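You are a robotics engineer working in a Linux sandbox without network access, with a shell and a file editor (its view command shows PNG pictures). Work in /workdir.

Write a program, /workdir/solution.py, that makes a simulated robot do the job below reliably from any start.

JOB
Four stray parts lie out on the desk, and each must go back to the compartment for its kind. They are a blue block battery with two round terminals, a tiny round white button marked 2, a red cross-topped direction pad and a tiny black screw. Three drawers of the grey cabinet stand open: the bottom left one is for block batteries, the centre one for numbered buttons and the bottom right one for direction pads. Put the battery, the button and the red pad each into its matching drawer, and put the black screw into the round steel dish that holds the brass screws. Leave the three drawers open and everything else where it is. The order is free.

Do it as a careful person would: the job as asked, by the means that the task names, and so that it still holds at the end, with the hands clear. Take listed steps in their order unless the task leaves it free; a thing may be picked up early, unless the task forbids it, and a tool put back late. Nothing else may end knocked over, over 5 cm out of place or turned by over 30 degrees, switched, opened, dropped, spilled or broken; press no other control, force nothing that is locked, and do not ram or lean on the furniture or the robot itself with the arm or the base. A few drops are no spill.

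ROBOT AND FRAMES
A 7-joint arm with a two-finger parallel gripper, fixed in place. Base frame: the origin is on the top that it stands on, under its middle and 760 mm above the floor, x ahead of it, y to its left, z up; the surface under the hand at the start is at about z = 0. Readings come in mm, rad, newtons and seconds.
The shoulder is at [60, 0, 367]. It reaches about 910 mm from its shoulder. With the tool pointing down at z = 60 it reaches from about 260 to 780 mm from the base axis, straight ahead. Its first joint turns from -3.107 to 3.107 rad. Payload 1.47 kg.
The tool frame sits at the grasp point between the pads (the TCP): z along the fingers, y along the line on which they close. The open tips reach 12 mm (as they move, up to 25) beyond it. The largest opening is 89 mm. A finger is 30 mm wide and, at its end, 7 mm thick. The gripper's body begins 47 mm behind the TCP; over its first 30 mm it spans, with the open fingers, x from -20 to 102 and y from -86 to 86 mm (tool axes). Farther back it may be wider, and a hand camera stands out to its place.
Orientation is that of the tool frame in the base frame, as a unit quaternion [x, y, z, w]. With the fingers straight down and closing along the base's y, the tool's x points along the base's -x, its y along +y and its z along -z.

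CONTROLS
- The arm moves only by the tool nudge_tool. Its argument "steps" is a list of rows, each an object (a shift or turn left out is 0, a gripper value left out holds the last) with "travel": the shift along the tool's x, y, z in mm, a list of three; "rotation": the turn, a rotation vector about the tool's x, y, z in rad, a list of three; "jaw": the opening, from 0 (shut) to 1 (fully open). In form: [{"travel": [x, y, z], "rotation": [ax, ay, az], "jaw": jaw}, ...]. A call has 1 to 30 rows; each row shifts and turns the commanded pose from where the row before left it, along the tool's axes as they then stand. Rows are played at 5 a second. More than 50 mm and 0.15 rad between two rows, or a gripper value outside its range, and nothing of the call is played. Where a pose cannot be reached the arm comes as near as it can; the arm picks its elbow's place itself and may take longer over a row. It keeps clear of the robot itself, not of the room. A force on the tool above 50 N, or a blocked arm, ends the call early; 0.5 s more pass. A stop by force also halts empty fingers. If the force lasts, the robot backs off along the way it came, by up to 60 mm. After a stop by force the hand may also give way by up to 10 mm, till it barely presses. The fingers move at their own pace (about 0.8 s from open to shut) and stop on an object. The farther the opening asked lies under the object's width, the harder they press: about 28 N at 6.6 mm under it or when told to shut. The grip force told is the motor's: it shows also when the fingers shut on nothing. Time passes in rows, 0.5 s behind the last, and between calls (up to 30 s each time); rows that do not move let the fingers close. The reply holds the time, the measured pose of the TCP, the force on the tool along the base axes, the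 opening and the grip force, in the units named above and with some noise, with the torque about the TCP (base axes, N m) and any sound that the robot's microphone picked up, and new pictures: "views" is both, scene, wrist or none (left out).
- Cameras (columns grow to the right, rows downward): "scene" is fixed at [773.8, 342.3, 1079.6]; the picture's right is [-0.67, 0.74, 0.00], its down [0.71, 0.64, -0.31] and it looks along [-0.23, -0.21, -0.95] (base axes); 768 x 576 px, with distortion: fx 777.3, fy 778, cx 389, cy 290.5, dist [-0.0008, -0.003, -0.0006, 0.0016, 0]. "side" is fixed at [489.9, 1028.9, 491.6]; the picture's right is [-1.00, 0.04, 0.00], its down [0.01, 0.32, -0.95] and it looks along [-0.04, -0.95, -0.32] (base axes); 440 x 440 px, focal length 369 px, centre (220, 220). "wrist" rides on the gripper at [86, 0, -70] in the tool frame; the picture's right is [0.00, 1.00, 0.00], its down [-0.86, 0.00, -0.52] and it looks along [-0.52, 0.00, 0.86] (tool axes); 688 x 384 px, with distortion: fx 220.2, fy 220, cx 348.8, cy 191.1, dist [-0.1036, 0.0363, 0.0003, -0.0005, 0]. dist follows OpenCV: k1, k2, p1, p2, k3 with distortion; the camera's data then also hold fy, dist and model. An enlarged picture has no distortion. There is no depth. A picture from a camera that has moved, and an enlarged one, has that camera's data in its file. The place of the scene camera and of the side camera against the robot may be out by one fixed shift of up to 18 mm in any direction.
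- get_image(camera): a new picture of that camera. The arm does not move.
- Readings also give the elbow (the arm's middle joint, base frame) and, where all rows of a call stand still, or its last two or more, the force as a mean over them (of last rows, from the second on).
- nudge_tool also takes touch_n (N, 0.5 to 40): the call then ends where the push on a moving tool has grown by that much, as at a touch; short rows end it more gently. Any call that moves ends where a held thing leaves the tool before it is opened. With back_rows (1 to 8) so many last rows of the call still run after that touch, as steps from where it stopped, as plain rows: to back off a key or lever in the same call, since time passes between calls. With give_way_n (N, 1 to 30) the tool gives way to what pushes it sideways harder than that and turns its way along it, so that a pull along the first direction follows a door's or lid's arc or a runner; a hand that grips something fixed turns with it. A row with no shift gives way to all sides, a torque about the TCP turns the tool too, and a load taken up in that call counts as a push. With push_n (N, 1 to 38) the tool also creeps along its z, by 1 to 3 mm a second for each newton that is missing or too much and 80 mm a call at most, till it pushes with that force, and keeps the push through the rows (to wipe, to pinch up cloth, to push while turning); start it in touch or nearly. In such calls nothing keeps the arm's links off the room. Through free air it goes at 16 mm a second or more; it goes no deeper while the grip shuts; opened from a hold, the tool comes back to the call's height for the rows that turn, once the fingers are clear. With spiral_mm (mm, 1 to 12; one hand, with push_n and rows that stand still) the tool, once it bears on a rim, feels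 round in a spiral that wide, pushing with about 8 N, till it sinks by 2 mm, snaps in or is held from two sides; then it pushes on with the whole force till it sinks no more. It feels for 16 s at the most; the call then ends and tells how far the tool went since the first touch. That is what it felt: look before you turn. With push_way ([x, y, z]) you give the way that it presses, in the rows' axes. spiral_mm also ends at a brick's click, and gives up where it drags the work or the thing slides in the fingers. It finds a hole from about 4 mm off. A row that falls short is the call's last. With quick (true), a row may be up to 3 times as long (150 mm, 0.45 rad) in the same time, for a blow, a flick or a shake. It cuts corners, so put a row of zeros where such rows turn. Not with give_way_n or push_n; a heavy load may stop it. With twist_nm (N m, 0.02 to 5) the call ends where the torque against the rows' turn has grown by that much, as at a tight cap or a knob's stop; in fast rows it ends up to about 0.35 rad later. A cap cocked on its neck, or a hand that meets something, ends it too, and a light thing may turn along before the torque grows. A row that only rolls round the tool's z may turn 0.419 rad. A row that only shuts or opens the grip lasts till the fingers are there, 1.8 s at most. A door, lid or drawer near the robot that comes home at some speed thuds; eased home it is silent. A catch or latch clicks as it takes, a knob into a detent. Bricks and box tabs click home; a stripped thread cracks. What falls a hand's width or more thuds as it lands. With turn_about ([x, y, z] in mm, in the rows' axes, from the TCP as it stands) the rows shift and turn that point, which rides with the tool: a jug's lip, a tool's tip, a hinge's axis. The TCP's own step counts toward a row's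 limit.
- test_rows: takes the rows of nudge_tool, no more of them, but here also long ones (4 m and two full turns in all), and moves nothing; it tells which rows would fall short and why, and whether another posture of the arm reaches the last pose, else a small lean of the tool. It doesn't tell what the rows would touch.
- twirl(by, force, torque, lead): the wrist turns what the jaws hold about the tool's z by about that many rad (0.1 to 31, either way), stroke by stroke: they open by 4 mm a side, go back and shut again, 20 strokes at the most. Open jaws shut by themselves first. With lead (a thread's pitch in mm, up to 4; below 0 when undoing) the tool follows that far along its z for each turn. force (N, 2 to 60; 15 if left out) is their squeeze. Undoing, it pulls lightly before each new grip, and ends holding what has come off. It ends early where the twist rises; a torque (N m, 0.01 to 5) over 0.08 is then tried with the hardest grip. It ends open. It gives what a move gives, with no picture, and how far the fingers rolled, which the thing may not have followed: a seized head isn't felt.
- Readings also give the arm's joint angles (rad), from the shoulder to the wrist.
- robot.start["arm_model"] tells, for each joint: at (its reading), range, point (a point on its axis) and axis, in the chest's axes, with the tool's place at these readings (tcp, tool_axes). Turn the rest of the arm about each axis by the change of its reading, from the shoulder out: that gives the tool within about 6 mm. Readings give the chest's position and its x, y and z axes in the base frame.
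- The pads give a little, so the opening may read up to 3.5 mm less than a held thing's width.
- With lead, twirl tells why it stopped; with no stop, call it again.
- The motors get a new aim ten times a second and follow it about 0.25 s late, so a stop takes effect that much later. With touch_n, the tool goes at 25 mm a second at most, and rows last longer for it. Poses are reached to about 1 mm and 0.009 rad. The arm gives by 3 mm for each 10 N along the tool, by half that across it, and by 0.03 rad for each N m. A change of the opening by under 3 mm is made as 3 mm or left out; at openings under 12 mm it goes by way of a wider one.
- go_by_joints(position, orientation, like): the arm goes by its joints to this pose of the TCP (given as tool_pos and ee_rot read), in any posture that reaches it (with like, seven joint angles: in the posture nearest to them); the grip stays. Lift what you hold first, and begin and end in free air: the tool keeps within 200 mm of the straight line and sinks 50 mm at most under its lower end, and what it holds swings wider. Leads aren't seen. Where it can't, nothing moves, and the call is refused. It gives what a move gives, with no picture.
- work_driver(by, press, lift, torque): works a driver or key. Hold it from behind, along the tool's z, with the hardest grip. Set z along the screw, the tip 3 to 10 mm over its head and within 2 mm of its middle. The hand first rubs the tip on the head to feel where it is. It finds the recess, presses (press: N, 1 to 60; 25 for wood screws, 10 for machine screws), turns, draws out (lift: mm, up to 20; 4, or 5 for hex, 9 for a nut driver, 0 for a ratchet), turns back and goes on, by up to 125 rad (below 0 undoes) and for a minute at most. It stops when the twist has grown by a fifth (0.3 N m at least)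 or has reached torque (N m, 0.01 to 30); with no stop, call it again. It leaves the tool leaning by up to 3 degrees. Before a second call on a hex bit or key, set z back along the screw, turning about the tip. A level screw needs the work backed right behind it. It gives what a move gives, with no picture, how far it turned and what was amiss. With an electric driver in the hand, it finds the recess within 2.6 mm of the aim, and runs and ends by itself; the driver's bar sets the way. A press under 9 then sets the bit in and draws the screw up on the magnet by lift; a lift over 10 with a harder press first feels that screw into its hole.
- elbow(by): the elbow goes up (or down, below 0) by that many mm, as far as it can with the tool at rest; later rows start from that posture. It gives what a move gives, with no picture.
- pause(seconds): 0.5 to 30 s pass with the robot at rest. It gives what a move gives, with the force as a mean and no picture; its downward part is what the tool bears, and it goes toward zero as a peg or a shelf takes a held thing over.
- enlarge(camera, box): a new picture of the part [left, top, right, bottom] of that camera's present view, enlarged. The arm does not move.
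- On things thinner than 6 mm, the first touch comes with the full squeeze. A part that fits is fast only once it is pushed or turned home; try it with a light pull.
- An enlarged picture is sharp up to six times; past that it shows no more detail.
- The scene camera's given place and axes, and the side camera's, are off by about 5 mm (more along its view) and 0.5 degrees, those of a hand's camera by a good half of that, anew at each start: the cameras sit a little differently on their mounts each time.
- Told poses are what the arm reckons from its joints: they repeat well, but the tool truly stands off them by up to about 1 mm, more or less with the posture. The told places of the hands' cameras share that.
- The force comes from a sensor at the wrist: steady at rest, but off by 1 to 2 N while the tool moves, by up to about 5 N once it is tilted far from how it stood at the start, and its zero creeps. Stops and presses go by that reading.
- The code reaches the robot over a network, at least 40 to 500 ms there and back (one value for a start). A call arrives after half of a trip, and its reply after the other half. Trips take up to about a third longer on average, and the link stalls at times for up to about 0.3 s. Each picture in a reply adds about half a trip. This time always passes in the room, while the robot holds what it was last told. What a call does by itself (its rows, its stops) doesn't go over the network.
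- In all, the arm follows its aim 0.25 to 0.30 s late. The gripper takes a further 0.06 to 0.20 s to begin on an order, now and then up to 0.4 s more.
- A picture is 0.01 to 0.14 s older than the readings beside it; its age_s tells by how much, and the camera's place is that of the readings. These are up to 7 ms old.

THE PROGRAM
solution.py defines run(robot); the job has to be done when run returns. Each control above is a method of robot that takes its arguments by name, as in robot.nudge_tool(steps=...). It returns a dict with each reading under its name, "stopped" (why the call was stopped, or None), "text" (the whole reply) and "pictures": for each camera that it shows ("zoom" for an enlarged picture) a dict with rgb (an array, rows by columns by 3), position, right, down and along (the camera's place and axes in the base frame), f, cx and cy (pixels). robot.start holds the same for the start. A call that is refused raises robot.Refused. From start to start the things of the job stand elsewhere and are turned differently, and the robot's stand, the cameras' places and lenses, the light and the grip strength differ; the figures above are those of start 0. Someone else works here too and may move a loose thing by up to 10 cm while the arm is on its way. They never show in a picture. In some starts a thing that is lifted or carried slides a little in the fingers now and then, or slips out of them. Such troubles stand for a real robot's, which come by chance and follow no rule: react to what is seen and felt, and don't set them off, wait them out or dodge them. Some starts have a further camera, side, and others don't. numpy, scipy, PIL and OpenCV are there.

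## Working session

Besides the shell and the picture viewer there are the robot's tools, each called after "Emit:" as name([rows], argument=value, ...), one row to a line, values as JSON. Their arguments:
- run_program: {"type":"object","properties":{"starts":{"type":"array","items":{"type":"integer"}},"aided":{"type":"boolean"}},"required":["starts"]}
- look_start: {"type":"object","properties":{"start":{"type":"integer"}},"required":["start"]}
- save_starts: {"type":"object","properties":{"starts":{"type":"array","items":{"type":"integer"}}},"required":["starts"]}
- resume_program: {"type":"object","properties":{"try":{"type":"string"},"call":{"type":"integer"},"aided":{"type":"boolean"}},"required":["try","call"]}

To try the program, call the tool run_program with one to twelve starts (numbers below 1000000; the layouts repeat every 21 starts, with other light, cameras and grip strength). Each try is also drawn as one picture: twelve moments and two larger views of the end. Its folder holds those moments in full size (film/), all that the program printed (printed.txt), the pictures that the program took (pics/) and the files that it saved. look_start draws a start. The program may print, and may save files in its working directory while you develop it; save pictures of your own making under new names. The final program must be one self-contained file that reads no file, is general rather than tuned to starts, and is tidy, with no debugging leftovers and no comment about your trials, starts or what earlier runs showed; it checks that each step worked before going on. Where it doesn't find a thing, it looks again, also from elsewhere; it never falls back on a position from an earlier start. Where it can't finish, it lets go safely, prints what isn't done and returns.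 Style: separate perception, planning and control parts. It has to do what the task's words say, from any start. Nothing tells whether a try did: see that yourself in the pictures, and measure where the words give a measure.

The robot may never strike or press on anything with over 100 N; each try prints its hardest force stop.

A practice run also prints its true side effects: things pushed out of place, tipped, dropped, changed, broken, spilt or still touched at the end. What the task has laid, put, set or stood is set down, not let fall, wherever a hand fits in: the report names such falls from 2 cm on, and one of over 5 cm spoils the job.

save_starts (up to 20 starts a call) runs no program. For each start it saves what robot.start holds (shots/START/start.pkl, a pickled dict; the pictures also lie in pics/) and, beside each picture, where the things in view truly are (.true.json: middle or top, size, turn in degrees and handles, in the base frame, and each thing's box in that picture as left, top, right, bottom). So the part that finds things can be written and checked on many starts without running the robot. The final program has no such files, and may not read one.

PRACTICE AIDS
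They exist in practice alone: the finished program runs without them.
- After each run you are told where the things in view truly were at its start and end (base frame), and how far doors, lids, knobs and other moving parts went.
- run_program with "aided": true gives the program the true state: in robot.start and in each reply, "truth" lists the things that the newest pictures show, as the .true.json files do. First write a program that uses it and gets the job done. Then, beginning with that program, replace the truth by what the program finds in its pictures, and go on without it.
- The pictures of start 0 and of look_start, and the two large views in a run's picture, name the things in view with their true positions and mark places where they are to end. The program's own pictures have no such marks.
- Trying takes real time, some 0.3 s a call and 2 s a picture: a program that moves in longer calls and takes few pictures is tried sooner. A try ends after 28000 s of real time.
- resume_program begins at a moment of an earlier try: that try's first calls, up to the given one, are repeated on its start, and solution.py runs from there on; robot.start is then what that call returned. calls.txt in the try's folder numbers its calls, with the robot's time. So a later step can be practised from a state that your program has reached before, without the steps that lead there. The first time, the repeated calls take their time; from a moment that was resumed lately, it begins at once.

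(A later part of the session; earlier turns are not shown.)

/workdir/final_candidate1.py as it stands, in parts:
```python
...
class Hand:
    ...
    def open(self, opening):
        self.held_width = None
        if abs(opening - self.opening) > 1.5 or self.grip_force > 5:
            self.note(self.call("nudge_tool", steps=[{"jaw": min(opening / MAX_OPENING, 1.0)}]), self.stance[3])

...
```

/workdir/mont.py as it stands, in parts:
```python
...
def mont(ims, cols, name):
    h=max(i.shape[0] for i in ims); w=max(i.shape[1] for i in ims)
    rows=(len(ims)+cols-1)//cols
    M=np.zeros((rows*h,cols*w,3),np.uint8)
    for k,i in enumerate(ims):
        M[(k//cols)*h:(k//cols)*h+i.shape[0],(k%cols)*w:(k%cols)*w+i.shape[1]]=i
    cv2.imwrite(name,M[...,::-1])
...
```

Emit:
run_program(starts=[71,72,73,78,80,81,82,83,95,96,97,98])

```text
start 71: the program ran to its end; ended at 392 s after 174 calls; force stops 0; side effects: none; picture: runs/036_start71/film.png
truly, at the start (base frame, mm): block battery middle [577.0, 324.0, 24.0], turned 171.0 degrees; bottom left spares cabinet drawer inside top [829.0, 162.0, 12.0], turned -135.0 degrees; face button middle [443.0, 231.0, 5.0], turned -11.0 degrees; red direction pad middle [493.0, 124.0, 4.0], turned -51.0 degrees; bottom right spares cabinet drawer inside top [665.0, -2.0, 12.0], turned -135.0 degrees; screw dish middle [372.0, 112.0, 12.0], turned -49.0 degrees; repair card middle [396.0, 424.0, 0.0], turned -135.0 degrees; open ink pad middle [566.0, 453.0, 6.0], turned -135.0 degrees; rubber stamp middle [509.0, 538.0, 39.0], turned -135.0 degrees
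truly, at the end (base frame, mm): block battery middle [789.0, 164.0, 36.0], turned -143.0 degrees; face button middle [722.0, 107.0, 94.0], turned 69.0 degrees; red direction pad middle [659.0, -8.0, 16.0], turned 34.0 degrees; small screw middle [372.0, 110.0, 16.0], turned -154.0 degrees; screw dish middle [372.0, 112.0, 12.0], turned -49.0 degrees; brass screw middle [362.0, 107.0, 16.0], turned -115.0 degrees; brass screw middle [384.0, 119.0, 16.0], turned 5.0 degrees; brass screw middle [372.0, 93.0, 16.0], turned 135.0 degrees; brass screw middle [371.0, 129.0, 16.0], turned -65.0 degrees; white cell pack middle [476.0, 22.0, 5.0], turned -132.0 degrees; blue cell pack middle [508.0, -5.0, 5.0], turned -140.0 degrees; black cell pack middle [541.0, -32.0, 5.0], turned -129.0 degrees; blue pry tool middle [326.0, -156.0, 4.0], turned -128.0 degrees; bottom right spares cabinet drawer middle [664.0, 0.0, 30.0], slid to 120.0 (shut 0.0, open 125.0); repair card middle [396.0, 424.0, 0.0], turned -135.0 degrees; charge key middle [516.0, -185.0, 27.0], slid to -0.0 (shut 0.0, open 2.0)
truly, parts that move: top right spares cabinet drawer slides from 0 (shut) to 125 (open) mm: 0 at the start, 0 to 0 on the way, 0 at the end; isopropyl alcohol spray trigger turns from 0 (shut) to 20 (open) degrees: -0 at the start, -0 to -0 on the way, -0 at the end; bottom right spares cabinet drawer slides from 0 (shut) to 125 (open) mm: 120 at the start, 120 to 120 on the way, 120 at the end; charge key slides from 0 (shut) to 2 (open) mm: -0 at the start, -0 to -0 on the way, -0 at the end; middle middle spares cabinet drawer slides from 0 (shut) to 125 (open) mm: 120 at the start, 120 to 120 on the way, 120 at the end; store key slides from 0 (shut) to 2 (open) mm: -0 at the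 start, -0 to -0 on the way, -0 at the end; bottom left spares cabinet drawer slides from 0 (shut) to 125 (open) mm: 120 at the start, 120 to 120.3 on the way, 120.3 at the end; top left spares cabinet drawer slides from 0 (shut) to 125 (open) mm: 0 at the start, 0 to 0 on the way, 0 at the end
battery: put away
button: put away
pad: the fingers closed to 0.0 mm instead of 25 mm
pad: put away
screw: put away
all four parts are put away

start 72: the program ran to its end; ended at 523 s after 222 calls; force stops 0; side effects: none; picture: runs/036_start72/film.png
truly, at the start (base frame, mm): block battery middle [564.0, 316.0, 24.0], turned -14.0 degrees; face button middle [455.0, 244.0, 5.0], turned 14.0 degrees; red direction pad middle [511.0, 108.0, 4.0], turned 135.0 degrees; bottom right spares cabinet drawer inside top [665.0, -2.0, 12.0], turned -135.0 degrees; screw dish middle [351.0, 80.0, 12.0], turned 43.0 degrees; white cell pack middle [476.0, 22.0, 5.0], turned -132.0 degrees; blue cell pack middle [508.0, -5.0, 5.0], turned -140.0 degrees; isopropyl alcohol spray trigger middle [517.0, -295.0, 180.0], turned to -0.0 degrees (shut 0.0, open 20.0); top right spares cabinet drawer middle [749.0, -85.0, 184.0], slid to 0.0 (shut 0.0, open 125.0); black cell pack middle [541.0, -32.0, 5.0], turned -129.0 degrees; middle middle spares cabinet drawer middle [746.0, 82.0, 107.0], slid to 120.0 (shut 0.0, open 125.0); charge key middle [516.0, -185.0, 27.0], slid to -0.0 (shut 0.0, open 2.0); bottom right spares cabinet drawer middle [664.0, 0.0, 30.0], slid to 120.0 (shut 0.0, open 125.0); black direction pad middle [652.0, 42.0, 16.0], turned -135.0 degrees; blue pry tool middle [326.0, -156.0, 4.0], turned -128.0 degrees; middle right spares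 cabinet drawer middle [749.0, -85.0, 107.0], slid to 0.0 (shut 0.0, open 125.0)
truly, at the end (base frame, mm): block battery middle [786.0, 158.0, 36.0], turned 82.0 degrees; face button middle [721.0, 111.0, 94.0], turned 93.0 degrees; red direction pad middle [661.0, -13.0, 16.0], turned -57.0 degrees; small screw middle [360.0, 82.0, 16.0], turned -11.0 degrees; screw dish middle [351.0, 80.0, 12.0], turned 43.0 degrees; brass screw middle [371.0, 81.0, 16.0], turned -133.0 degrees; brass screw middle [357.0, 70.0, 16.0], turned -23.0 degrees; brass screw middle [334.0, 79.0, 16.0], turned 27.0 degrees; white cell pack middle [476.0, 22.0, 5.0], turned -132.0 degrees; blue cell pack middle [508.0, -5.0, 5.0], turned -140.0 degrees; black cell pack middle [541.0, -32.0, 5.0], turned -129.0 degrees; blue pry tool middle [326.0, -156.0, 4.0], turned -128.0 degrees; charge key middle [516.0, -185.0, 27.0], slid to -0.0 (shut 0.0, open 2.0); bottom right spares cabinet drawer middle [664.0, 0.0, 30.0], slid to 120.0 (shut 0.0, open 125.0); silver-faced rumble motor middle [233.0, -207.0, 12.0], turned -139.0 degrees; controller rear shell middle [369.0, -244.0, 12.0], turned -93.0 degrees
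truly, parts that move: isopropyl alcohol spray trigger turns from 0 (shut) to 20 (open) degrees: -0 at the start, -0 to -0 on the way, -0 at the end; top right spares cabinet drawer slides from 0 (shut) to 125 (open) mm: 0 at the start, 0 to 0 on the way, 0 at the end; middle middle spares cabinet drawer slides from 0 (shut) to 125 (open) mm: 120 at the start, 120 to 120 on the way, 120 at the end; charge key slides from 0 (shut) to 2 (open) mm: -0 at the start, -0 to -0 on the way, -0 at the end; bottom right spares cabinet drawer slides from 0 (shut) to 125 (open) mm: 120 at the start, 120 to 120 on the way, 120 at the end; middle right spares cabinet drawer slides from 0 (shut) to 125 (open) mm: 0 at the start, 0 to 0 on the way, 0 at the end; store key slides from 0 (shut) to 2 (open) mm: -0 at the start, -0 to -0 on the way, -0 at the end; bottom left spares cabinet drawer slides from 0 (shut) to 125 (open) mm: 120 at the start, 120 to 120.3 on the way, 120.3 at the end
battery: the part slipped out of the fingers
battery: put away
button: put away
pad: put away
screw: the part slipped out of the fingers
screw: put away
all four parts are put away

start 73: the program ran to its end; ended at 538 s after 256 calls; force stops 0; side effects: block battery was let fall 2 cm into its place; picture: runs/036_start73/film.png
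truly, at the start (base frame, mm): block battery middle [637.0, 328.0, 24.0], turned 162.0 degrees; bottom left spares cabinet drawer inside top [794.0, 198.0, 12.0], turned -135.0 degrees; face button middle [414.0, 293.0, 5.0], turned -1.0 degrees; middle middle spares cabinet drawer inside top [712.0, 116.0, 89.0], turned -135.0 degrees; red direction pad middle [450.0, 144.0, 4.0], turned -175.0 degrees; bottom right spares cabinet drawer inside top [630.0, 34.0, 12.0], turned -135.0 degrees; screw dish middle [286.0, 283.0, 12.0], turned 39.0 degrees; blue spare shell middle [613.0, -132.0, 620.0], turned -135.0 degrees; isopropyl alcohol spray trigger middle [482.0, -260.0, 180.0], turned to -0.0 degrees (shut 0.0, open 20.0); soda crystals tub middle [465.0, -281.0, 664.0], turned -135.0 degrees; top right spares cabinet drawer middle [713.0, -50.0, 184.0], slid to 0.0 (shut 0.0, open 125.0); black spare shell middle [747.0, 2.0, 620.0], turned -135.0 degrees; white cell pack middle [441.0, 57.0, 5.0], turned -132.0 degrees; blue cell pack middle [473.0, 31.0, 5.0], turned -140.0 degrees; black cell pack middle [506.0, 4.0, 5.0], turned -129.0 degrees; charge key middle [481.0, -150.0, 27.0], slid to -0.0 (shut 0.0, open 2.0)
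truly, at the end (base frame, mm): block battery middle [798.0, 212.0, 20.0], turned 39.0 degrees; bottom left spares cabinet drawer inside top [794.0, 197.0, 12.0], turned -135.0 degrees; face button middle [698.0, 132.0, 94.0], turned 70.0 degrees; middle middle spares cabinet drawer inside top [712.0, 116.0, 89.0], turned -135.0 degrees; red direction pad middle [614.0, 50.0, 16.0], turned -87.0 degrees; bottom right spares cabinet drawer inside top [630.0, 34.0, 12.0], turned -135.0 degrees; small screw middle [278.0, 285.0, 16.0], turned -139.0 degrees; screw dish middle [286.0, 283.0, 12.0], turned 39.0 degrees; brass screw middle [290.0, 273.0, 16.0], turned -27.0 degrees; brass screw middle [305.0, 283.0, 16.0], turned -137.0 degrees; brass screw middle [268.0, 283.0, 16.0], turned 23.0 degrees; repair card middle [361.0, 460.0, 0.0], turned -135.0 degrees; white cell pack middle [441.0, 57.0, 5.0], turned -132.0 degrees; blue cell pack middle [473.0, 31.0, 5.0], turned -140.0 degrees; open ink pad middle [530.0, 488.0, 6.0], turned -135.0 degrees; rubber stamp middle [474.0, 573.0, 39.0], turned -135.0 degrees
truly, parts that move: isopropyl alcohol spray trigger turns from 0 (shut) to 20 (open) degrees: -0 at the start, -0 to -0 on the way, -0 at the end; top right spares cabinet drawer slides from 0 (shut) to 125 (open) mm: 0 at the start, 0 to 0 on the way, 0 at the end; charge key slides from 0 (shut) to 2 (open) mm: -0 at the start, -0 to -0 on the way, -0 at the end; bottom right spares cabinet drawer slides from 0 (shut) to 125 (open) mm: 120 at the start, 120 to 120 on the way, 120 at the end; middle middle spares cabinet drawer slides from 0 (shut) to 125 (open) mm: 120 at the start, 120 to 120 on the way, 120 at the end; bottom left spares cabinet drawer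 slides from 0 (shut) to 125 (open) mm: 120 at the start, 119.4 to 120 on the way, 119.4 at the end; top left spares cabinet drawer slides from 0 (shut) to 125 (open) mm: 0 at the start, 0 to 0 on the way, 0 at the end; top middle spares cabinet drawer slides from 0 (shut) to 125 (open) mm: 0 at the start, 0 to 0 on the way, 0 at the end
battery: the part slipped out of the fingers
battery: the fingers closed to 0.0 mm instead of 26 mm
battery: the part slipped out of the fingers
battery: put away
button: the part slipped out of the fingers
button: put away
pad: put away
screw: put away
all four parts are put away

start 78: the program ran to its end; ended at 349 s after 158 calls; force stops 0; side effects: none; picture: runs/036_start78/film.png
truly, at the start (base frame, mm): block battery middle [430.0, 211.0, 24.0], turned 102.0 degrees; face button middle [398.0, 237.0, 5.0], turned -79.0 degrees; middle middle spares cabinet drawer inside top [747.0, 80.0, 89.0], turned -135.0 degrees; red direction pad middle [513.0, 107.0, 4.0], turned -69.0 degrees; bottom right spares cabinet drawer inside top [665.0, -2.0, 12.0], turned -135.0 degrees; screw dish middle [299.0, 55.0, 12.0], turned -53.0 degrees; blue spare shell middle [648.0, -167.0, 620.0], turned -135.0 degrees; black spare shell middle [783.0, -33.0, 620.0], turned -135.0 degrees; top right spares cabinet drawer middle [749.0, -85.0, 184.0], slid to 0.0 (shut 0.0, open 125.0); white cell pack middle [476.0, 22.0, 5.0], turned -132.0 degrees; isopropyl alcohol spray trigger middle [517.0, -295.0, 180.0], turned to -0.0 degrees (shut 0.0, open 20.0); blue cell pack middle [508.0, -5.0, 5.0], turned -140.0 degrees; middle middle spares cabinet drawer middle [746.0, 82.0, 107.0], slid to 120.0 (shut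 0.0, open 125.0); black cell pack middle [541.0, -32.0, 5.0], turned -129.0 degrees; soda crystals tub middle [501.0, -317.0, 664.0], turned -135.0 degrees; top middle spares cabinet drawer middle [831.0, -3.0, 184.0], slid to 0.0 (shut 0.0, open 125.0)
truly, at the end (base frame, mm): block battery middle [791.0, 178.0, 36.0], turned 134.0 degrees; red direction pad middle [666.0, -13.0, 16.0], turned 81.0 degrees; small screw middle [295.0, 51.0, 16.0], turned -109.0 degrees; screw dish middle [299.0, 55.0, 12.0], turned -53.0 degrees; brass screw middle [311.0, 61.0, 16.0], turned 1.0 degrees; brass screw middle [288.0, 50.0, 16.0], turned -119.0 degrees; brass screw middle [298.0, 35.0, 16.0], turned 131.0 degrees; brass screw middle [300.0, 72.0, 16.0], turned -69.0 degrees; white cell pack middle [476.0, 22.0, 5.0], turned -132.0 degrees; blue pry tool middle [326.0, -156.0, 4.0], turned -128.0 degrees; blue cell pack middle [508.0, -5.0, 5.0], turned -140.0 degrees; black cell pack middle [541.0, -32.0, 5.0], turned -129.0 degrees; silver-faced rumble motor middle [233.0, -207.0, 12.0], turned -139.0 degrees; pouch battery middle [207.0, -214.0, 13.0], turned -107.0 degrees; work mat middle [212.0, -216.0, 2.0], turned -135.0 degrees; inner thumbstick middle [240.0, -243.0, 11.0], turned to 0.0 degrees (shut 0.0, open 22.0)
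truly, parts that move: top right spares cabinet drawer slides from 0 (shut) to 125 (open) mm: 0 at the start, 0 to 0 on the way, 0 at the end; isopropyl alcohol spray trigger turns from 0 (shut) to 20 (open) degrees: -0 at the start, -0 to -0 on the way, -0 at the end; middle middle spares cabinet drawer slides from 0 (shut) to 125 (open) mm: 120 at the start, 120 to 120 on the way, 120 at the end; top middle spares cabinet drawer slides from 0 (shut) to 125 (open) mm: 0 at the start, 0 to 0 on the way, 0 at the end; bottom right spares cabinet drawer slides from 0 (shut) to 125 (open) mm: 120 at the start, 120 to 120 on the way, 120 at the end; charge key slides from 0 (shut) to 2 (open) mm: -0 at the start, -0 to -0 on the way, -0 at the end; bottom left spares cabinet drawer slides from 0 (shut) to 125 (open) mm: 120 at the start, 120 to 121 on the way, 121 at the end; top left spares cabinet drawer slides from 0 (shut) to 125 (open) mm: 0 at the start, 0 to 0 on the way, 0 at the end
battery: put away
button: put away
pad: put away
screw: put away
all four parts are put away

start 80: the program ran to its end; ended at 332 s after 156 calls; force stops 0; side effects: none; picture: runs/036_start80/film.png
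truly, at the start (base frame, mm): block battery middle [721.0, -173.0, 24.0], turned 85.0 degrees; bottom left spares cabinet drawer inside top [701.0, -472.0, 12.0], turned 180.0 degrees; face button middle [528.0, -194.0, 5.0], turned -7.0 degrees; middle middle spares cabinet drawer inside top [585.0, -472.0, 89.0], turned 180.0 degrees; red direction pad middle [336.0, -270.0, 4.0], turned -63.0 degrees; bottom right spares cabinet drawer inside top [469.0, -472.0, 12.0], turned 180.0 degrees; screw dish middle [212.0, -120.0, 12.0], turned 110.0 degrees
truly, at the end (base frame, mm): block battery middle [685.0, -437.0, 36.0], turned 175.0 degrees; bottom left spares cabinet drawer inside top [701.0, -472.0, 12.0], turned 180.0 degrees; face button middle [586.0, -442.0, 94.0], turned 81.0 degrees; middle middle spares cabinet drawer inside top [585.0, -472.0, 89.0], turned 180.0 degrees; red direction pad middle [467.0, -456.0, 16.0], turned 42.0 degrees; bottom right spares cabinet drawer inside top [469.0, -472.0, 12.0], turned 180.0 degrees; small screw middle [216.0, -121.0, 16.0], turned -166.0 degrees; screw dish middle [212.0, -120.0, 12.0], turned 110.0 degrees; brass screw middle [223.0, -118.0, 16.0], turned 68.0 degrees; brass screw middle [206.0, -137.0, 16.0], turned 94.0 degrees; white cell pack middle [352.0, -321.0, 5.0], turned -177.0 degrees; blue cell pack middle [356.0, -363.0, 5.0], turned 175.0 degrees; blue pry tool middle [120.0, -341.0, 4.0], turned -173.0 degrees; black cell pack middle [360.0, -405.0, 5.0], turned -174.0 degrees
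truly, parts that move: bottom right spares cabinet drawer slides from 0 (shut) to 125 (open) mm: 120 at the start, 120 to 120 on the way, 120 at the end; middle middle spares cabinet drawer slides from 0 (shut) to 125 (open) mm: 120 at the start, 120 to 120 on the way, 120 at the end; top right spares cabinet drawer slides from 0 (shut) to 125 (open) mm: 0 at the start, 0 to 0 on the way, 0 at the end; bottom left spares cabinet drawer slides from 0 (shut) to 125 (open) mm: 120 at the start, 120 to 120.2 on the way, 120.2 at the end; top left spares cabinet drawer slides from 0 (shut) to 125 (open) mm: 0 at the start, 0 to 0 on the way, 0 at the end; isopropyl alcohol spray trigger turns from 0 (shut) to 20 (open) degrees: -0 at the start, -0 to -0 on the way, -0 at the end; top middle spares cabinet drawer slides from 0 (shut) to 125 (open) mm: 0 at the start, 0 to 0 on the way, 0 at the end; middle left spares cabinet drawer slides from 0 (shut) to 125 (open) mm: 0 at the start, 0 to 0 on the way, 0 at the end
battery: put away
button: put away
pad: put away
screw: put away
all four parts are put away

start 81: the program ran to its end; ended at 736 s after 282 calls; force stops 0; side effects: none; picture: runs/036_start81/film.png
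truly, at the start (base frame, mm): block battery middle [689.0, 17.0, 24.0], turned -74.0 degrees; face button middle [498.0, 161.0, 5.0], turned 136.0 degrees; middle middle spares cabinet drawer inside top [712.0, 45.0, 89.0], turned -135.0 degrees; red direction pad middle [460.0, 61.0, 4.0], turned 39.0 degrees; bottom right spares cabinet drawer inside top [630.0, -37.0, 12.0], turned -135.0 degrees; screw dish middle [279.0, 184.0, 12.0], turned -56.0 degrees; white cell pack middle [441.0, -13.0, 5.0], turned -132.0 degrees; blue cell pack middle [473.0, -40.0, 5.0], turned -140.0 degrees; black cell pack middle [506.0, -67.0, 5.0], turned -129.0 degrees; middle middle spares cabinet drawer middle [711.0, 46.0, 107.0], slid to 120.0 (shut 0.0, open 125.0); top right spares cabinet drawer middle [713.0, -121.0, 184.0], slid to 0.0 (shut 0.0, open 125.0); bottom right spares cabinet drawer middle [629.0, -36.0, 30.0], slid to 120.0 (shut 0.0, open 125.0)
truly, at the end (base frame, mm): block battery middle [754.0, 135.0, 36.0], turned -135.0 degrees; red direction pad middle [620.0, -29.0, 16.0], turned 132.0 degrees; small screw middle [278.0, 179.0, 16.0], turned -122.0 degrees; screw dish middle [279.0, 184.0, 12.0], turned -56.0 degrees; brass screw middle [268.0, 180.0, 16.0], turned -122.0 degrees; brass screw middle [291.0, 189.0, 16.0], turned -2.0 degrees; brass screw middle [280.0, 202.0, 16.0], turned -72.0 degrees; repair card middle [361.0, 389.0, 0.0], turned -135.0 degrees; white cell pack middle [441.0, -13.0, 5.0], turned -132.0 degrees; blue cell pack middle [473.0, -40.0, 5.0], turned -140.0 degrees; black cell pack middle [506.0, -67.0, 5.0], turned -129.0 degrees; open ink pad middle [530.0, 417.0, 6.0], turned -135.0 degrees; blue pry tool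 middle [291.0, -191.0, 4.0], turned -128.0 degrees; rubber stamp middle [474.0, 502.0, 39.0], turned -135.0 degrees; bottom right spares cabinet drawer middle [628.0, -35.0, 30.0], slid to 121.0 (shut 0.0, open 125.0); silver-faced rumble motor middle [198.0, -242.0, 12.0], turned -139.0 degrees
truly, parts that move: middle middle spares cabinet drawer slides from 0 (shut) to 125 (open) mm: 120 at the start, 10 to 120 on the way, 119.2 at the end; top right spares cabinet drawer slides from 0 (shut) to 125 (open) mm: 0 at the start, 0 to 0 on the way, 0 at the end; bottom right spares cabinet drawer slides from 0 (shut) to 125 (open) mm: 120 at the start, 11 to 121 on the way, 121 at the end; middle right spares cabinet drawer slides from 0 (shut) to 125 (open) mm: 0 at the start, 0 to 0 on the way, 0 at the end; charge key slides from 0 (shut) to 2 (open) mm: -0 at the start, -0 to -0 on the way, -0 at the end; isopropyl alcohol spray trigger turns from 0 (shut) to 20 (open) degrees: -0 at the start, -0 to -0 on the way, -0 at the end; top middle spares cabinet drawer slides from 0 (shut) to 125 (open) mm: 0 at the start, 0 to 0 on the way, 0 at the end; bottom left spares cabinet drawer slides from 0 (shut) to 125 (open) mm: 120 at the start, 120 to 120.1 on the way, 120.1 at the end
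battery: it cannot be carried straight from where it lies
battery: put away
button: put away
pad: put away
screw: put away
all four parts are put away

start 82: the program ran to its end; ended at 413 s after 171 calls; force stops 0; side effects: none; picture: runs/036_start82/film.png
truly, at the start (base frame, mm): block battery middle [540.0, 327.0, 24.0], turned 111.0 degrees; bottom left spares cabinet drawer inside top [794.0, 127.0, 12.0], turned -135.0 degrees; face button middle [344.0, 170.0, 5.0], turned 43.0 degrees; middle middle spares cabinet drawer inside top [712.0, 45.0, 89.0], turned -135.0 degrees; red direction pad middle [471.0, 54.0, 4.0], turned 78.0 degrees; bottom right spares cabinet drawer inside top [630.0, -37.0, 12.0], turned -135.0 degrees; screw dish middle [262.0, 89.0, 12.0], turned 68.0 degrees; face button middle [699.0, 89.0, 94.0], turned -135.0 degrees; middle middle spares cabinet drawer middle [711.0, 46.0, 107.0], slid to 120.0 (shut 0.0, open 125.0)
truly, at the end (base frame, mm): block battery middle [804.0, 135.0, 36.0], turned -35.0 degrees; bottom left spares cabinet drawer inside top [794.0, 127.0, 12.0], turned -135.0 degrees; face button middle [693.0, 70.0, 94.0], turned 125.0 degrees; middle middle spares cabinet drawer inside top [712.0, 45.0, 89.0], turned -135.0 degrees; red direction pad middle [630.0, -51.0, 16.0], turned -151.0 degrees; bottom right spares cabinet drawer inside top [630.0, -37.0, 12.0], turned -135.0 degrees; small screw middle [266.0, 95.0, 16.0], turned 160.0 degrees; screw dish middle [262.0, 89.0, 12.0], turned 68.0 degrees; brass screw middle [270.0, 83.0, 16.0], turned 2.0 degrees; brass screw middle [279.0, 98.0, 16.0], turned -108.0 degrees; brass screw middle [250.0, 96.0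, 16.0], turned 122.0 degrees; brass screw middle [246.0, 80.0, 16.0], turned 52.0 degrees; white cell pack middle [441.0, -13.0, 5.0], turned -132.0 degrees; blue cell pack middle [473.0, -40.0, 5.0], turned -140.0 degrees; blue pry tool middle [291.0, -191.0, 4.0], turned -128.0 degrees; black cell pack middle [506.0, -67.0, 5.0], turned -129.0 degrees
truly, parts that move: middle middle spares cabinet drawer slides from 0 (shut) to 125 (open) mm: 120 at the start, 120 to 120 on the way, 120 at the end; top right spares cabinet drawer slides from 0 (shut) to 125 (open) mm: 0 at the start, 0 to 0 on the way, 0 at the end; bottom right spares cabinet drawer slides from 0 (shut) to 125 (open) mm: 120 at the start, 120 to 120 on the way, 120 at the end; bottom left spares cabinet drawer slides from 0 (shut) to 125 (open) mm: 120 at the start, 120 to 120 on the way, 120 at the end; isopropyl alcohol spray trigger turns from 0 (shut) to 20 (open) degrees: -0 at the start, -0 to -0 on the way, -0 at the end; charge key slides from 0 (shut) to 2 (open) mm: -0 at the start, -0 to -0 on the way, -0 at the end; left trigger turns from 0 (shut) to 18 (open) degrees: -0 at the start, -0 to -0 on the way, -0 at the end; store key slides from 0 (shut) to 2 (open) mm: -0 at the start, -0 to -0 on the way, -0 at the end
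battery: put away
button: put away
pad: put away
screw: put away
all four parts are put away

start 83: the program ran to its end; ended at 425 s after 189 calls; force stops 0; side effects: none; picture: runs/036_start83/film.png
truly, at the start (base frame, mm): block battery middle [474.0, 349.0, 24.0], turned -89.0 degrees; face button middle [392.0, 178.0, 5.0], turned 84.0 degrees; red direction pad middle [472.0, 173.0, 4.0], turned -137.0 degrees; screw dish middle [221.0, 140.0, 12.0], turned -172.0 degrees
truly, at the end (base frame, mm): block battery middle [785.0, 263.0, 36.0], turned 94.0 degrees; red direction pad middle [662.0, 86.0, 16.0], turned -19.0 degrees; bottom right spares cabinet drawer inside top [665.0, 69.0, 12.0], turned -135.0 degrees; small screw middle [213.0, 124.0, 16.0], turned 0.0 degrees; screw dish middle [221.0, 140.0, 12.0], turned -172.0 degrees; brass screw middle [222.0, 151.0, 16.0], turned 122.0 degrees; brass screw middle [236.0, 131.0, 16.0], turned 172.0 degrees; brass screw middle [220.0, 126.0, 16.0], turned -118.0 degrees; brass screw middle [204.0, 150.0, 16.0], turned 12.0 degrees; white cell pack middle [476.0, 93.0, 5.0], turned -132.0 degrees; blue cell pack middle [508.0, 66.0, 5.0], turned -140.0 degrees; blue pry tool middle [326.0, -85.0, 4.0], turned -128.0 degrees
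truly, parts that move: isopropyl alcohol spray trigger turns from 0 (shut) to 20 (open) degrees: -0 at the start, -0 to -0 on the way, -0 at the end; top right spares cabinet drawer slides from 0 (shut) to 125 (open) mm: 0 at the start, 0 to 0 on the way, 0 at the end; charge key slides from 0 (shut) to 2 (open) mm: -0 at the start, -0 to -0 on the way, -0 at the end; bottom right spares cabinet drawer slides from 0 (shut) to 125 (open) mm: 120 at the start, 120 to 120 on the way, 120 at the end; store key slides from 0 (shut) to 2 (open) mm: -0 at the start, -0 to -0 on the way, -0 at the end; middle middle spares cabinet drawer slides from 0 (shut) to 125 (open) mm: 120 at the start, 120 to 120 on the way, 120 at the end; middle right spares cabinet drawer slides from 0 (shut) to 125 (open) mm: 0 at the start, 0 to 0 on the way, 0 at the end; bottom left spares cabinet drawer slides from 0 (shut) to 125 (open) mm: 120 at the start, 120 to 121.2 on the way, 121.2 at the end
battery: put away
button: the part slipped out of the fingers
button: put away
pad: put away
screw: put away
all four parts are put away

start 95: the program ran to its end; ended at 410 s after 169 calls; force stops 0; side effects: none; picture: runs/036_start95/film.png
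truly, at the start (base frame, mm): block battery middle [203.0, -422.0, 24.0], turned -170.0 degrees; bottom left spares cabinet drawer inside top [233.0, -829.0, 12.0], turned 135.0 degrees; face button middle [217.0, -460.0, 5.0], turned 29.0 degrees; middle middle spares cabinet drawer inside top [151.0, -747.0, 89.0], turned 135.0 degrees; red direction pad middle [139.0, -419.0, 4.0], turned 76.0 degrees; bottom right spares cabinet drawer inside top [69.0, -665.0, 12.0], turned 135.0 degrees; screw dish middle [185.0, -104.0, 12.0], turned -46.0 degrees; isopropyl alcohol spray trigger middle [-224.0, -517.0, 180.0], turned to -0.0 degrees (shut 0.0, open 20.0); blue pry tool middle [-85.0, -326.0, 4.0], turned 142.0 degrees; left trigger middle [-195.0, -286.0, 40.0], turned to -0.0 degrees (shut 0.0, open 18.0); controller rear shell middle [-173.0, -369.0, 12.0], turned 177.0 degrees; charge key middle [-115.0, -516.0, 27.0], slid to -0.0 (shut 0.0, open 2.0); silver-faced rumble motor middle [-136.0, -233.0, 12.0], turned 131.0 degrees; soda crystals tub middle [-246.0, -501.0, 664.0], turned 135.0 degrees; left bumper button middle [-202.0, -279.0, 23.0], slid to -0.0 (shut 0.0, open 1.0); opened game controller middle [-185.0, -226.0, 32.0], turned 118.0 degrees
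truly, at the end (base frame, mm): block battery middle [235.0, -808.0, 25.0], turned 177.0 degrees; bottom left spares cabinet drawer inside top [233.0, -829.0, 12.0], turned 135.0 degrees; face button middle [175.0, -718.0, 94.0], turned 155.0 degrees; middle middle spares cabinet drawer inside top [151.0, -747.0, 89.0], turned 135.0 degrees; red direction pad middle [77.0, -659.0, 16.0], turned -52.0 degrees; bottom right spares cabinet drawer inside top [69.0, -665.0, 12.0], turned 135.0 degrees; small screw middle [189.0, -101.0, 16.0], turned -100.0 degrees; screw dish middle [185.0, -104.0, 12.0], turned -46.0 degrees; brass screw middle [196.0, -96.0, 16.0], turned 8.0 degrees; brass screw middle [186.0, -123.0, 16.0], turned 138.0 degrees; brass screw middle [175.0, -109.0, 16.0], turned -112.0 degrees; brass screw middle [183.0, -86.0, 16.0], turned -62.0 degrees; pouch battery middle [-143.0, -207.0, 13.0], turned 163.0 degrees; silver-faced rumble motor middle [-136.0, -233.0, 12.0], turned 131.0 degrees; blue pry tool middle [-85.0, -326.0, 4.0], turned 142.0 degrees; grey-faced rumble motor middle [-156.0, -181.0, 12.0], turned 139.0 degrees
truly, parts that move: isopropyl alcohol spray trigger turns from 0 (shut) to 20 (open) degrees: -0 at the start, -0 to -0 on the way, -0 at the end; left trigger turns from 0 (shut) to 18 (open) degrees: -0 at the start, -0 to -0 on the way, -0 at the end; charge key slides from 0 (shut) to 2 (open) mm: -0 at the start, -0 to -0 on the way, -0 at the end; left bumper button slides from 0 (shut) to 1 (open) mm: -0 at the start, -0 to -0 on the way, -0 at the end; bottom right spares cabinet drawer slides from 0 (shut) to 125 (open) mm: 120 at the start, 120 to 120 on the way, 120 at the end; middle middle spares cabinet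 drawer slides from 0 (shut) to 125 (open) mm: 120 at the start, 120 to 120 on the way, 120 at the end; bottom left spares cabinet drawer slides from 0 (shut) to 125 (open) mm: 120 at the start, 120 to 120.6 on the way, 120.6 at the end; top middle spares cabinet drawer slides from 0 (shut) to 125 (open) mm: 0 at the start, 0 to 0 on the way, 0 at the end
battery: put away
button: put away
pad: put away
screw: put away
all four parts are put away

start 96: the program ran to its end; ended at 1067 s after 404 calls; force stops 0; side effects: red direction pad was let fall 4 cm into its place; picture: runs/036_start96/film.png
truly, at the start (base frame, mm): block battery middle [141.0, 451.0, 24.0], turned -65.0 degrees; bottom left spares cabinet drawer inside top [472.0, 401.0, 12.0], turned -90.0 degrees; middle middle spares cabinet drawer inside top [472.0, 285.0, 89.0], turned -90.0 degrees; red direction pad middle [293.0, 167.0, 4.0], turned -141.0 degrees; bottom right spares cabinet drawer inside top [472.0, 169.0, 12.0], turned -90.0 degrees; screw dish middle [61.0, -249.0, 12.0], turned -89.0 degrees; face button middle [432.0, 307.0, 94.0], turned -90.0 degrees; middle middle spares cabinet drawer middle [470.0, 285.0, 107.0], slid to 120.0 (shut 0.0, open 125.0); face button middle [472.0, 307.0, 94.0], turned -90.0 degrees; face button middle [472.0, 263.0, 94.0], turned -90.0 degrees; top left spares cabinet drawer middle [590.0, 401.0, 184.0], slid to 0.0 (shut 0.0, open 125.0); block battery middle [432.0, 423.0, 36.0], turned -90.0 degrees; top middle spares cabinet drawer middle [590.0, 285.0, 184.0], slid to 0.0 (shut 0.0, open 125.0); open ink pad middle [80.0, 420.0, 6.0], turned -90.0 degrees; bottom left spares cabinet drawer middle [470.0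, 401.0, 30.0], slid to 120.0 (shut 0.0, open 125.0); black spare shell middle [577.0, 230.0, 620.0], turned -90.0 degrees
truly, at the end (base frame, mm): block battery middle [486.0, 399.0, 36.0], turned -28.0 degrees; bottom left spares cabinet drawer inside top [472.0, 401.0, 12.0], turned -90.0 degrees; middle middle spares cabinet drawer inside top [469.0, 285.0, 89.0], turned -90.0 degrees; red direction pad middle [454.0, 188.0, 20.0], turned 3.0 degrees; bottom right spares cabinet drawer inside top [472.0, 169.0, 12.0], turned -90.0 degrees; small screw middle [62.0, -259.0, 16.0], turned -166.0 degrees; screw dish middle [61.0, -249.0, 12.0], turned -89.0 degrees; brass screw middle [49.0, -264.0, 16.0], turned 95.0 degrees; brass screw middle [50.0, -246.0, 16.0], turned -155.0 degrees; grey-faced rumble motor middle [288.0, -332.0, 12.0], turned -86.0 degrees; black precision screwdriver middle [247.0, -387.0, 9.0], turned 161.0 degrees; pouch battery middle [297.0, -305.0, 13.0], turned -62.0 degrees; silver-faced rumble motor middle [311.0, -281.0, 12.0], turned -94.0 degrees
truly, parts that move: middle middle spares cabinet drawer slides from 0 (shut) to 125 (open) mm: 120 at the start, 119.8 to 123.4 on the way, 122.3 at the end; top left spares cabinet drawer slides from 0 (shut) to 125 (open) mm: 0 at the start, 0 to 0 on the way, 0 at the end; top middle spares cabinet drawer slides from 0 (shut) to 125 (open) mm: 0 at the start, 0 to 0 on the way, 0 at the end; bottom left spares cabinet drawer slides from 0 (shut) to 125 (open) mm: 120 at the start, 119.4 to 120 on the way, 119.4 at the end; top right spares cabinet drawer slides from 0 (shut) to 125 (open) mm: 0 at the start, 0 to 0 on the way, 0 at the end; bottom right spares cabinet drawer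 slides from 0 (shut) to 125 (open) mm: 120 at the start, 120 to 120 on the way, 120 at the end; middle right spares cabinet drawer slides from 0 (shut) to 125 (open) mm: 0 at the start, 0 to 0 on the way, 0 at the end; left trigger turns from 0 (shut) to 18 (open) degrees: -0 at the start, -0 to -0 on the way, -0 at the end
could not look everywhere: no clear way leads there
battery: the part slipped out of the fingers
battery: the part slipped out of the fingers
battery: put away
button: put away
pad: put away
could not look everywhere: no clear way leads there
could not look everywhere: no clear way leads there
screw: put away
all four parts are put away

start 97: the program ran to its end; ended at 540 s after 230 calls; force stops 0; side effects: none; picture: runs/036_start97/film.png
truly, at the start (base frame, mm): block battery middle [665.0, 72.0, 24.0], turned 1.0 degrees; bottom left spares cabinet drawer inside top [794.0, 127.0, 12.0], turned -135.0 degrees; face button middle [501.0, 163.0, 5.0], turned 170.0 degrees; middle middle spares cabinet drawer inside top [712.0, 45.0, 89.0], turned -135.0 degrees; red direction pad middle [430.0, 44.0, 4.0], turned -172.0 degrees; bottom right spares cabinet drawer inside top [630.0, -37.0, 12.0], turned -135.0 degrees; screw dish middle [301.0, 62.0, 12.0], turned -3.0 degrees; white cell pack middle [441.0, -13.0, 5.0], turned -132.0 degrees; blue spare shell middle [613.0, -203.0, 620.0], turned -135.0 degrees; blue cell pack middle [473.0, -40.0, 5.0], turned -140.0 degrees
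truly, at the end (base frame, mm): block battery middle [755.0, 126.0, 36.0], turned -28.0 degrees; bottom left spares cabinet drawer inside top [793.0, 127.0, 12.0], turned -135.0 degrees; face button middle [688.0, 67.0, 94.0], turned -170.0 degrees; middle middle spares cabinet drawer inside top [712.0, 45.0, 89.0], turned -135.0 degrees; red direction pad middle [625.0, -46.0, 16.0], turned 36.0 degrees; small screw middle [300.0, 60.0, 16.0], turned 14.0 degrees; screw dish middle [301.0, 62.0, 12.0], turned -3.0 degrees; brass screw middle [315.0, 49.0, 16.0], turned -179.0 degrees; brass screw middle [298.0, 52.0, 16.0], turned -69.0 degrees; brass screw middle [304.0, 75.0, 16.0], turned 51.0 degrees; brass screw middle [288.0, 74.0, 16.0], turned -19.0 degrees; white cell pack middle [441.0, -13.0, 5.0], turned -132.0 degrees; blue cell pack middle [473.0, -40.0, 5.0], turned -140.0 degrees; black cell pack middle [506.0, -67.0, 5.0], turned -129.0 degrees; blue pry tool middle [291.0, -191.0, 4.0], turned -128.0 degrees; charge key middle [481.0, -221.0, 27.0], slid to -0.0 (shut 0.0, open 2.0)
truly, parts that move: top right spares cabinet drawer slides from 0 (shut) to 125 (open) mm: 0 at the start, 0 to 0 on the way, 0 at the end; middle middle spares cabinet drawer slides from 0 (shut) to 125 (open) mm: 120 at the start, 120 to 120 on the way, 120 at the end; bottom right spares cabinet drawer slides from 0 (shut) to 125 (open) mm: 120 at the start, 120 to 120 on the way, 120 at the end; middle right spares cabinet drawer slides from 0 (shut) to 125 (open) mm: 0 at the start, 0 to 0 on the way, 0 at the end; charge key slides from 0 (shut) to 2 (open) mm: -0 at the start, -0 to -0 on the way, -0 at the end; bottom left spares cabinet drawer slides from 0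 (shut) to 125 (open) mm: 120 at the start, 120 to 120.6 on the way, 120.6 at the end; top left spares cabinet drawer slides from 0 (shut) to 125 (open) mm: 0 at the start, 0 to 0 on the way, 0 at the end; top middle spares cabinet drawer slides from 0 (shut) to 125 (open) mm: 0 at the start, 0 to 0 on the way, 0 at the end
battery: it cannot be carried straight from where it lies
battery: put away
button: the fingers closed to 0.0 mm instead of 10 mm
button: put away
pad: put away
screw: put away
all four parts are put away

start 98: the program ran to its end; ended at 431 s after 170 calls; force stops 0; side effects: block battery was let fall 4 cm into its place; picture: runs/036_start98/film.png
truly, at the start (base frame, mm): block battery middle [667.0, 113.0, 24.0], turned 13.0 degrees; bottom left spares cabinet drawer inside top [829.0, 162.0, 12.0], turned -135.0 degrees; face button middle [381.0, 165.0, 5.0], turned 26.0 degrees; middle middle spares cabinet drawer inside top [747.0, 80.0, 89.0], turned -135.0 degrees; red direction pad middle [494.0, 127.0, 4.0], turned -18.0 degrees; bottom right spares cabinet drawer inside top [665.0, -2.0, 12.0], turned -135.0 degrees; screw dish middle [177.0, 139.0, 12.0], turned -108.0 degrees; blue spare shell middle [648.0, -167.0, 620.0], turned -135.0 degrees; black spare shell middle [783.0, -33.0, 620.0], turned -135.0 degrees
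truly, at the end (base frame, mm): block battery middle [792.0, 180.0, 25.0], turned -138.0 degrees; bottom left spares cabinet drawer inside top [829.0, 163.0, 12.0], turned -135.0 degrees; face button middle [729.0, 96.0, 94.0], turned 100.0 degrees; middle middle spares cabinet drawer inside top [747.0, 80.0, 89.0], turned -135.0 degrees; red direction pad middle [671.0, -16.0, 16.0], turned 122.0 degrees; bottom right spares cabinet drawer inside top [665.0, -2.0, 12.0], turned -135.0 degrees; small screw middle [186.0, 141.0, 16.0], turned -115.0 degrees; screw dish middle [177.0, 139.0, 12.0], turned -108.0 degrees; brass screw middle [168.0, 145.0, 16.0], turned -174.0 degrees; brass screw middle [161.0, 129.0, 16.0], turned 76.0 degrees; brass screw middle [192.0, 149.0, 16.0], turned -124.0 degrees; brass screw middle [189.0, 133.0, 16.0], turned -54.0 degrees
truly, parts that move: top right spares cabinet drawer slides from 0 (shut) to 125 (open) mm: 0 at the start, 0 to 0 on the way, 0 at the end; isopropyl alcohol spray trigger turns from 0 (shut) to 20 (open) degrees: -0 at the start, -0 to -0 on the way, -0 at the end; bottom right spares cabinet drawer slides from 0 (shut) to 125 (open) mm: 120 at the start, 120 to 120 on the way, 120 at the end; charge key slides from 0 (shut) to 2 (open) mm: -0 at the start, -0 to -0 on the way, -0 at the end; middle middle spares cabinet drawer slides from 0 (shut) to 125 (open) mm: 120 at the start, 120 to 120 on the way, 120 at the end; bottom left spares cabinet drawer slides from 0 (shut) to 125 (open) mm: 120 at the start, 120 to 120.2 on the way, 120.2 at the end; top left spares cabinet drawer slides from 0 (shut) to 125 (open) mm: 0 at the start, 0 to 0 on the way, 0 at the end; left trigger turns from 0 (shut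) to 18 (open) degrees: -0 at the start, -0 to -0 on the way, -0 at the end
battery: put away
button: put away
pad: put away
screw: put away
all four parts are put away
```

```bash
cd /workdir; md5sum solution.py final_candidate1.py; ls runs | tail -15; for s in 78 81 83 96; do echo == $s; ls runs/036_start$s; ls runs/036_start$s/pics | grep png | tr '\n' ' '; echo; cat runs/036_start$s/printed.txt; done
```

```text
24d3c1243fabe83d37088132f44fdc91  solution.py
24d3c1243fabe83d37088132f44fdc91  final_candidate1.py
035_start68
035_start69
035_start70
036_start71
036_start72
036_start73
036_start78
036_start80
036_start81
036_start82
036_start83
036_start95
036_start96
036_start97
036_start98
== 78
calls.txt
film
film.png
pics
printed.txt
solution.py
000_scene.png 000_side.png 000_wrist.png 004_zoom.png 005_zoom.png 010_zoom.png 011_zoom.png 014_zoom.png 018_zoom.png 022_zoom.png 032_zoom.png 040_zoom.png 044_zoom.png 051_zoom.png 056_zoom.png 065_zoom.png 091_zoom.png 094_zoom.png 098_zoom.png 104_zoom.png 126_zoom.png 129_zoom.png 133_zoom.png 139_zoom.png 163_zoom.png 166_zoom.png 169_zoom.png 175_zoom.png 184_zoom.png 190_zoom.png 
battery: put away
button: put away
pad: put away
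screw: put away
all four parts are put away
== 81
calls.txt
film
film.png
pics
printed.txt
solution.py
000_scene.png 000_side.png 000_wrist.png 004_zoom.png 005_zoom.png 011_zoom.png 012_zoom.png 016_zoom.png 020_zoom.png 024_zoom.png 032_zoom.png 041_zoom.png 045_zoom.png 052_zoom.png 057_zoom.png 061_zoom.png 089_zoom.png 093_zoom.png 096_zoom.png 100_zoom.png 127_zoom.png 130_zoom.png 139_zoom.png 180_zoom.png 203_zoom.png 206_zoom.png 210_zoom.png 214_zoom.png 235_zoom.png 238_zoom.png 241_zoom.png 247_zoom.png 270_zoom.png 273_zoom.png 276_zoom.png 281_zoom.png 302_zoom.png 305_zoom.png 308_zoom.png 314_zoom.png 321_zoom.png 327_zoom.png 
battery: it cannot be carried straight from where it lies
battery: put away
button: put away
pad: put away
screw: put away
all four parts are put away
== 83
calls.txt
film
film.png
pics
printed.txt
solution.py
000_scene.png 000_side.png 000_wrist.png 004_zoom.png 005_zoom.png 011_zoom.png 012_zoom.png 015_zoom.png 019_zoom.png 023_zoom.png 028_zoom.png 031_zoom.png 038_zoom.png 045_zoom.png 049_zoom.png 063_zoom.png 093_zoom.png 097_zoom.png 100_zoom.png 106_zoom.png 118_zoom.png 121_zoom.png 124_zoom.png 127_zoom.png 133_zoom.png 157_zoom.png 160_zoom.png 164_zoom.png 169_zoom.png 192_zoom.png 195_zoom.png 199_zoom.png 204_zoom.png 215_zoom.png 222_zoom.png 
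battery: put away
button: the part slipped out of the fingers
button: put away
pad: put away
screw: put away
all four parts are put away
== 96
calls.txt
film
film.png
pics
printed.txt
solution.py
000_scene.png 000_side.png 000_wrist.png 004_zoom.png 005_zoom.png 014_zoom.png 015_zoom.png 019_zoom.png 027_zoom.png 036_zoom.png 047_zoom.png 053_zoom.png 058_zoom.png 062_zoom.png 068_zoom.png 073_zoom.png 082_zoom.png 098_zoom.png 105_zoom.png 108_zoom.png 111_zoom.png 124_zoom.png 130_zoom.png 143_zoom.png 155_zoom.png 158_zoom.png 161_zoom.png 164_zoom.png 177_zoom.png 182_zoom.png 195_zoom.png 217_zoom.png 220_zoom.png 223_zoom.png 230_zoom.png 252_zoom.png 256_zoom.png 262_zoom.png 268_zoom.png 286_zoom.png 289_zoom.png 290_zoom.png 293_zoom.png 294_zoom.png 298_zoom.png 299_zoom.png 302_zoom.png 303_zoom.png 306_zoom.png 307_zoom.png 313_zoom.png 314_zoom.png 319_zoom.png 322_zoom.png 323_zoom.png 326_zoom.png 329_zoom.png 330_zoom.png 333_zoom.png 334_zoom.png 337_zoom.png 340_zoom.png 344_zoom.png 351_zoom.png 358_zoom.png 359_zoom.png 371_zoom.png 376_zoom.png 377_zoom.png 380_zoom.png 381_zoom.png 388_zoom.png 401_zoom.png 411_zoom.png 412_zoom.png 418_zoom.png 419_zoom.png 422_zoom.png 423_zoom.png 428_zoom.png 434_zoom.png 447_zoom.png 453_zoom.png 
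could not look everywhere: no clear way leads there
battery: the part slipped out of the fingers
battery: the part slipped out of the fingers
battery: put away
button: put away
pad: put away
could not look everywhere: no clear way leads there
could not look everywhere: no clear way leads there
screw: put away
all four parts are put away
```

```bash
cd /workdir; cat mont.py; python3 - <<'E'
from mont import mont
from PIL import Image
import numpy as np
def L(s,n): return np.array(Image.open(f'runs/036_start{s}/pics/{n:03d}_zoom.png').convert('RGB'))
for s,ns in {78:[40,44,51,56,104,139,184,190],81:[41,45,52,57,247,281,321,327],83:[38,45,49,63,133,169,215,222]}.items():
    mont([L(s,n) for n in ns],4,f'v/btn{s}.png')
E
ls runs/036_start78/film; grep -n enlarge runs/036_start78/calls.txt | head -40
```

```text
import pickle, sys, numpy as np, cv2
def mont(ims, cols, name):
    h=max(i.shape[0] for i in ims); w=max(i.shape[1] for i in ims)
    rows=(len(ims)+cols-1)//cols
    M=np.zeros((rows*h,cols*w,3),np.uint8)
    for k,i in enumerate(ims):
        M[(k//cols)*h:(k//cols)*h+i.shape[0],(k%cols)*w:(k%cols)*w+i.shape[1]]=i
    cv2.imwrite(name,M[...,::-1])
if __name__=='__main__':
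    cam=sys.argv[1]; ims=[]
    for i in sys.argv[3:]:
        s=pickle.load(open(f'shots/{i}/start.pkl','rb'))
        im=s['pictures'][cam]['rgb'].copy()
        cv2.putText(im,i,(5,25),0,0.9,(255,255,0),2); ims.append(im)
    mont(ims,int(sys.argv[2]),'v/m.png')
00_0s.png
01_23s.png
02_49s.png
03_72s.png
04_90s.png
05_113s.png
06_144s.png
07_172s.png
08_204s.png
09_248s.png
10_314s.png
11_349s.png
3:3 8.6 s enlarge
4:4 9.2 s enlarge
7:7 22.8 s enlarge
8:8 23.0 s enlarge
11:11 27.8 s enlarge
14:14 32.7 s enlarge
17:17 37.9 s enlarge
24:24 58.7 s enlarge
30:30 72.3 s enlarge
33:33 77.5 s enlarge
38:38 89.6 s enlarge
42:42 96.6 s enlarge
49:49 117.1 s enlarge
70:70 156.4 s enlarge
73:73 159.8 s enlarge
76:76 165.5 s enlarge
81:81 177.1 s enlarge
99:99 218.9 s enlarge
102:102 222.5 s enlarge
106:106 228.1 s enlarge
111:111 239.9 s enlarge
131:131 295.3 s enlarge
134:134 301.9 s enlarge
137:137 305.7 s enlarge
142:142 322.5 s enlarge
150:150 337.5 s enlarge
156:156 344.4 s enlarge
```

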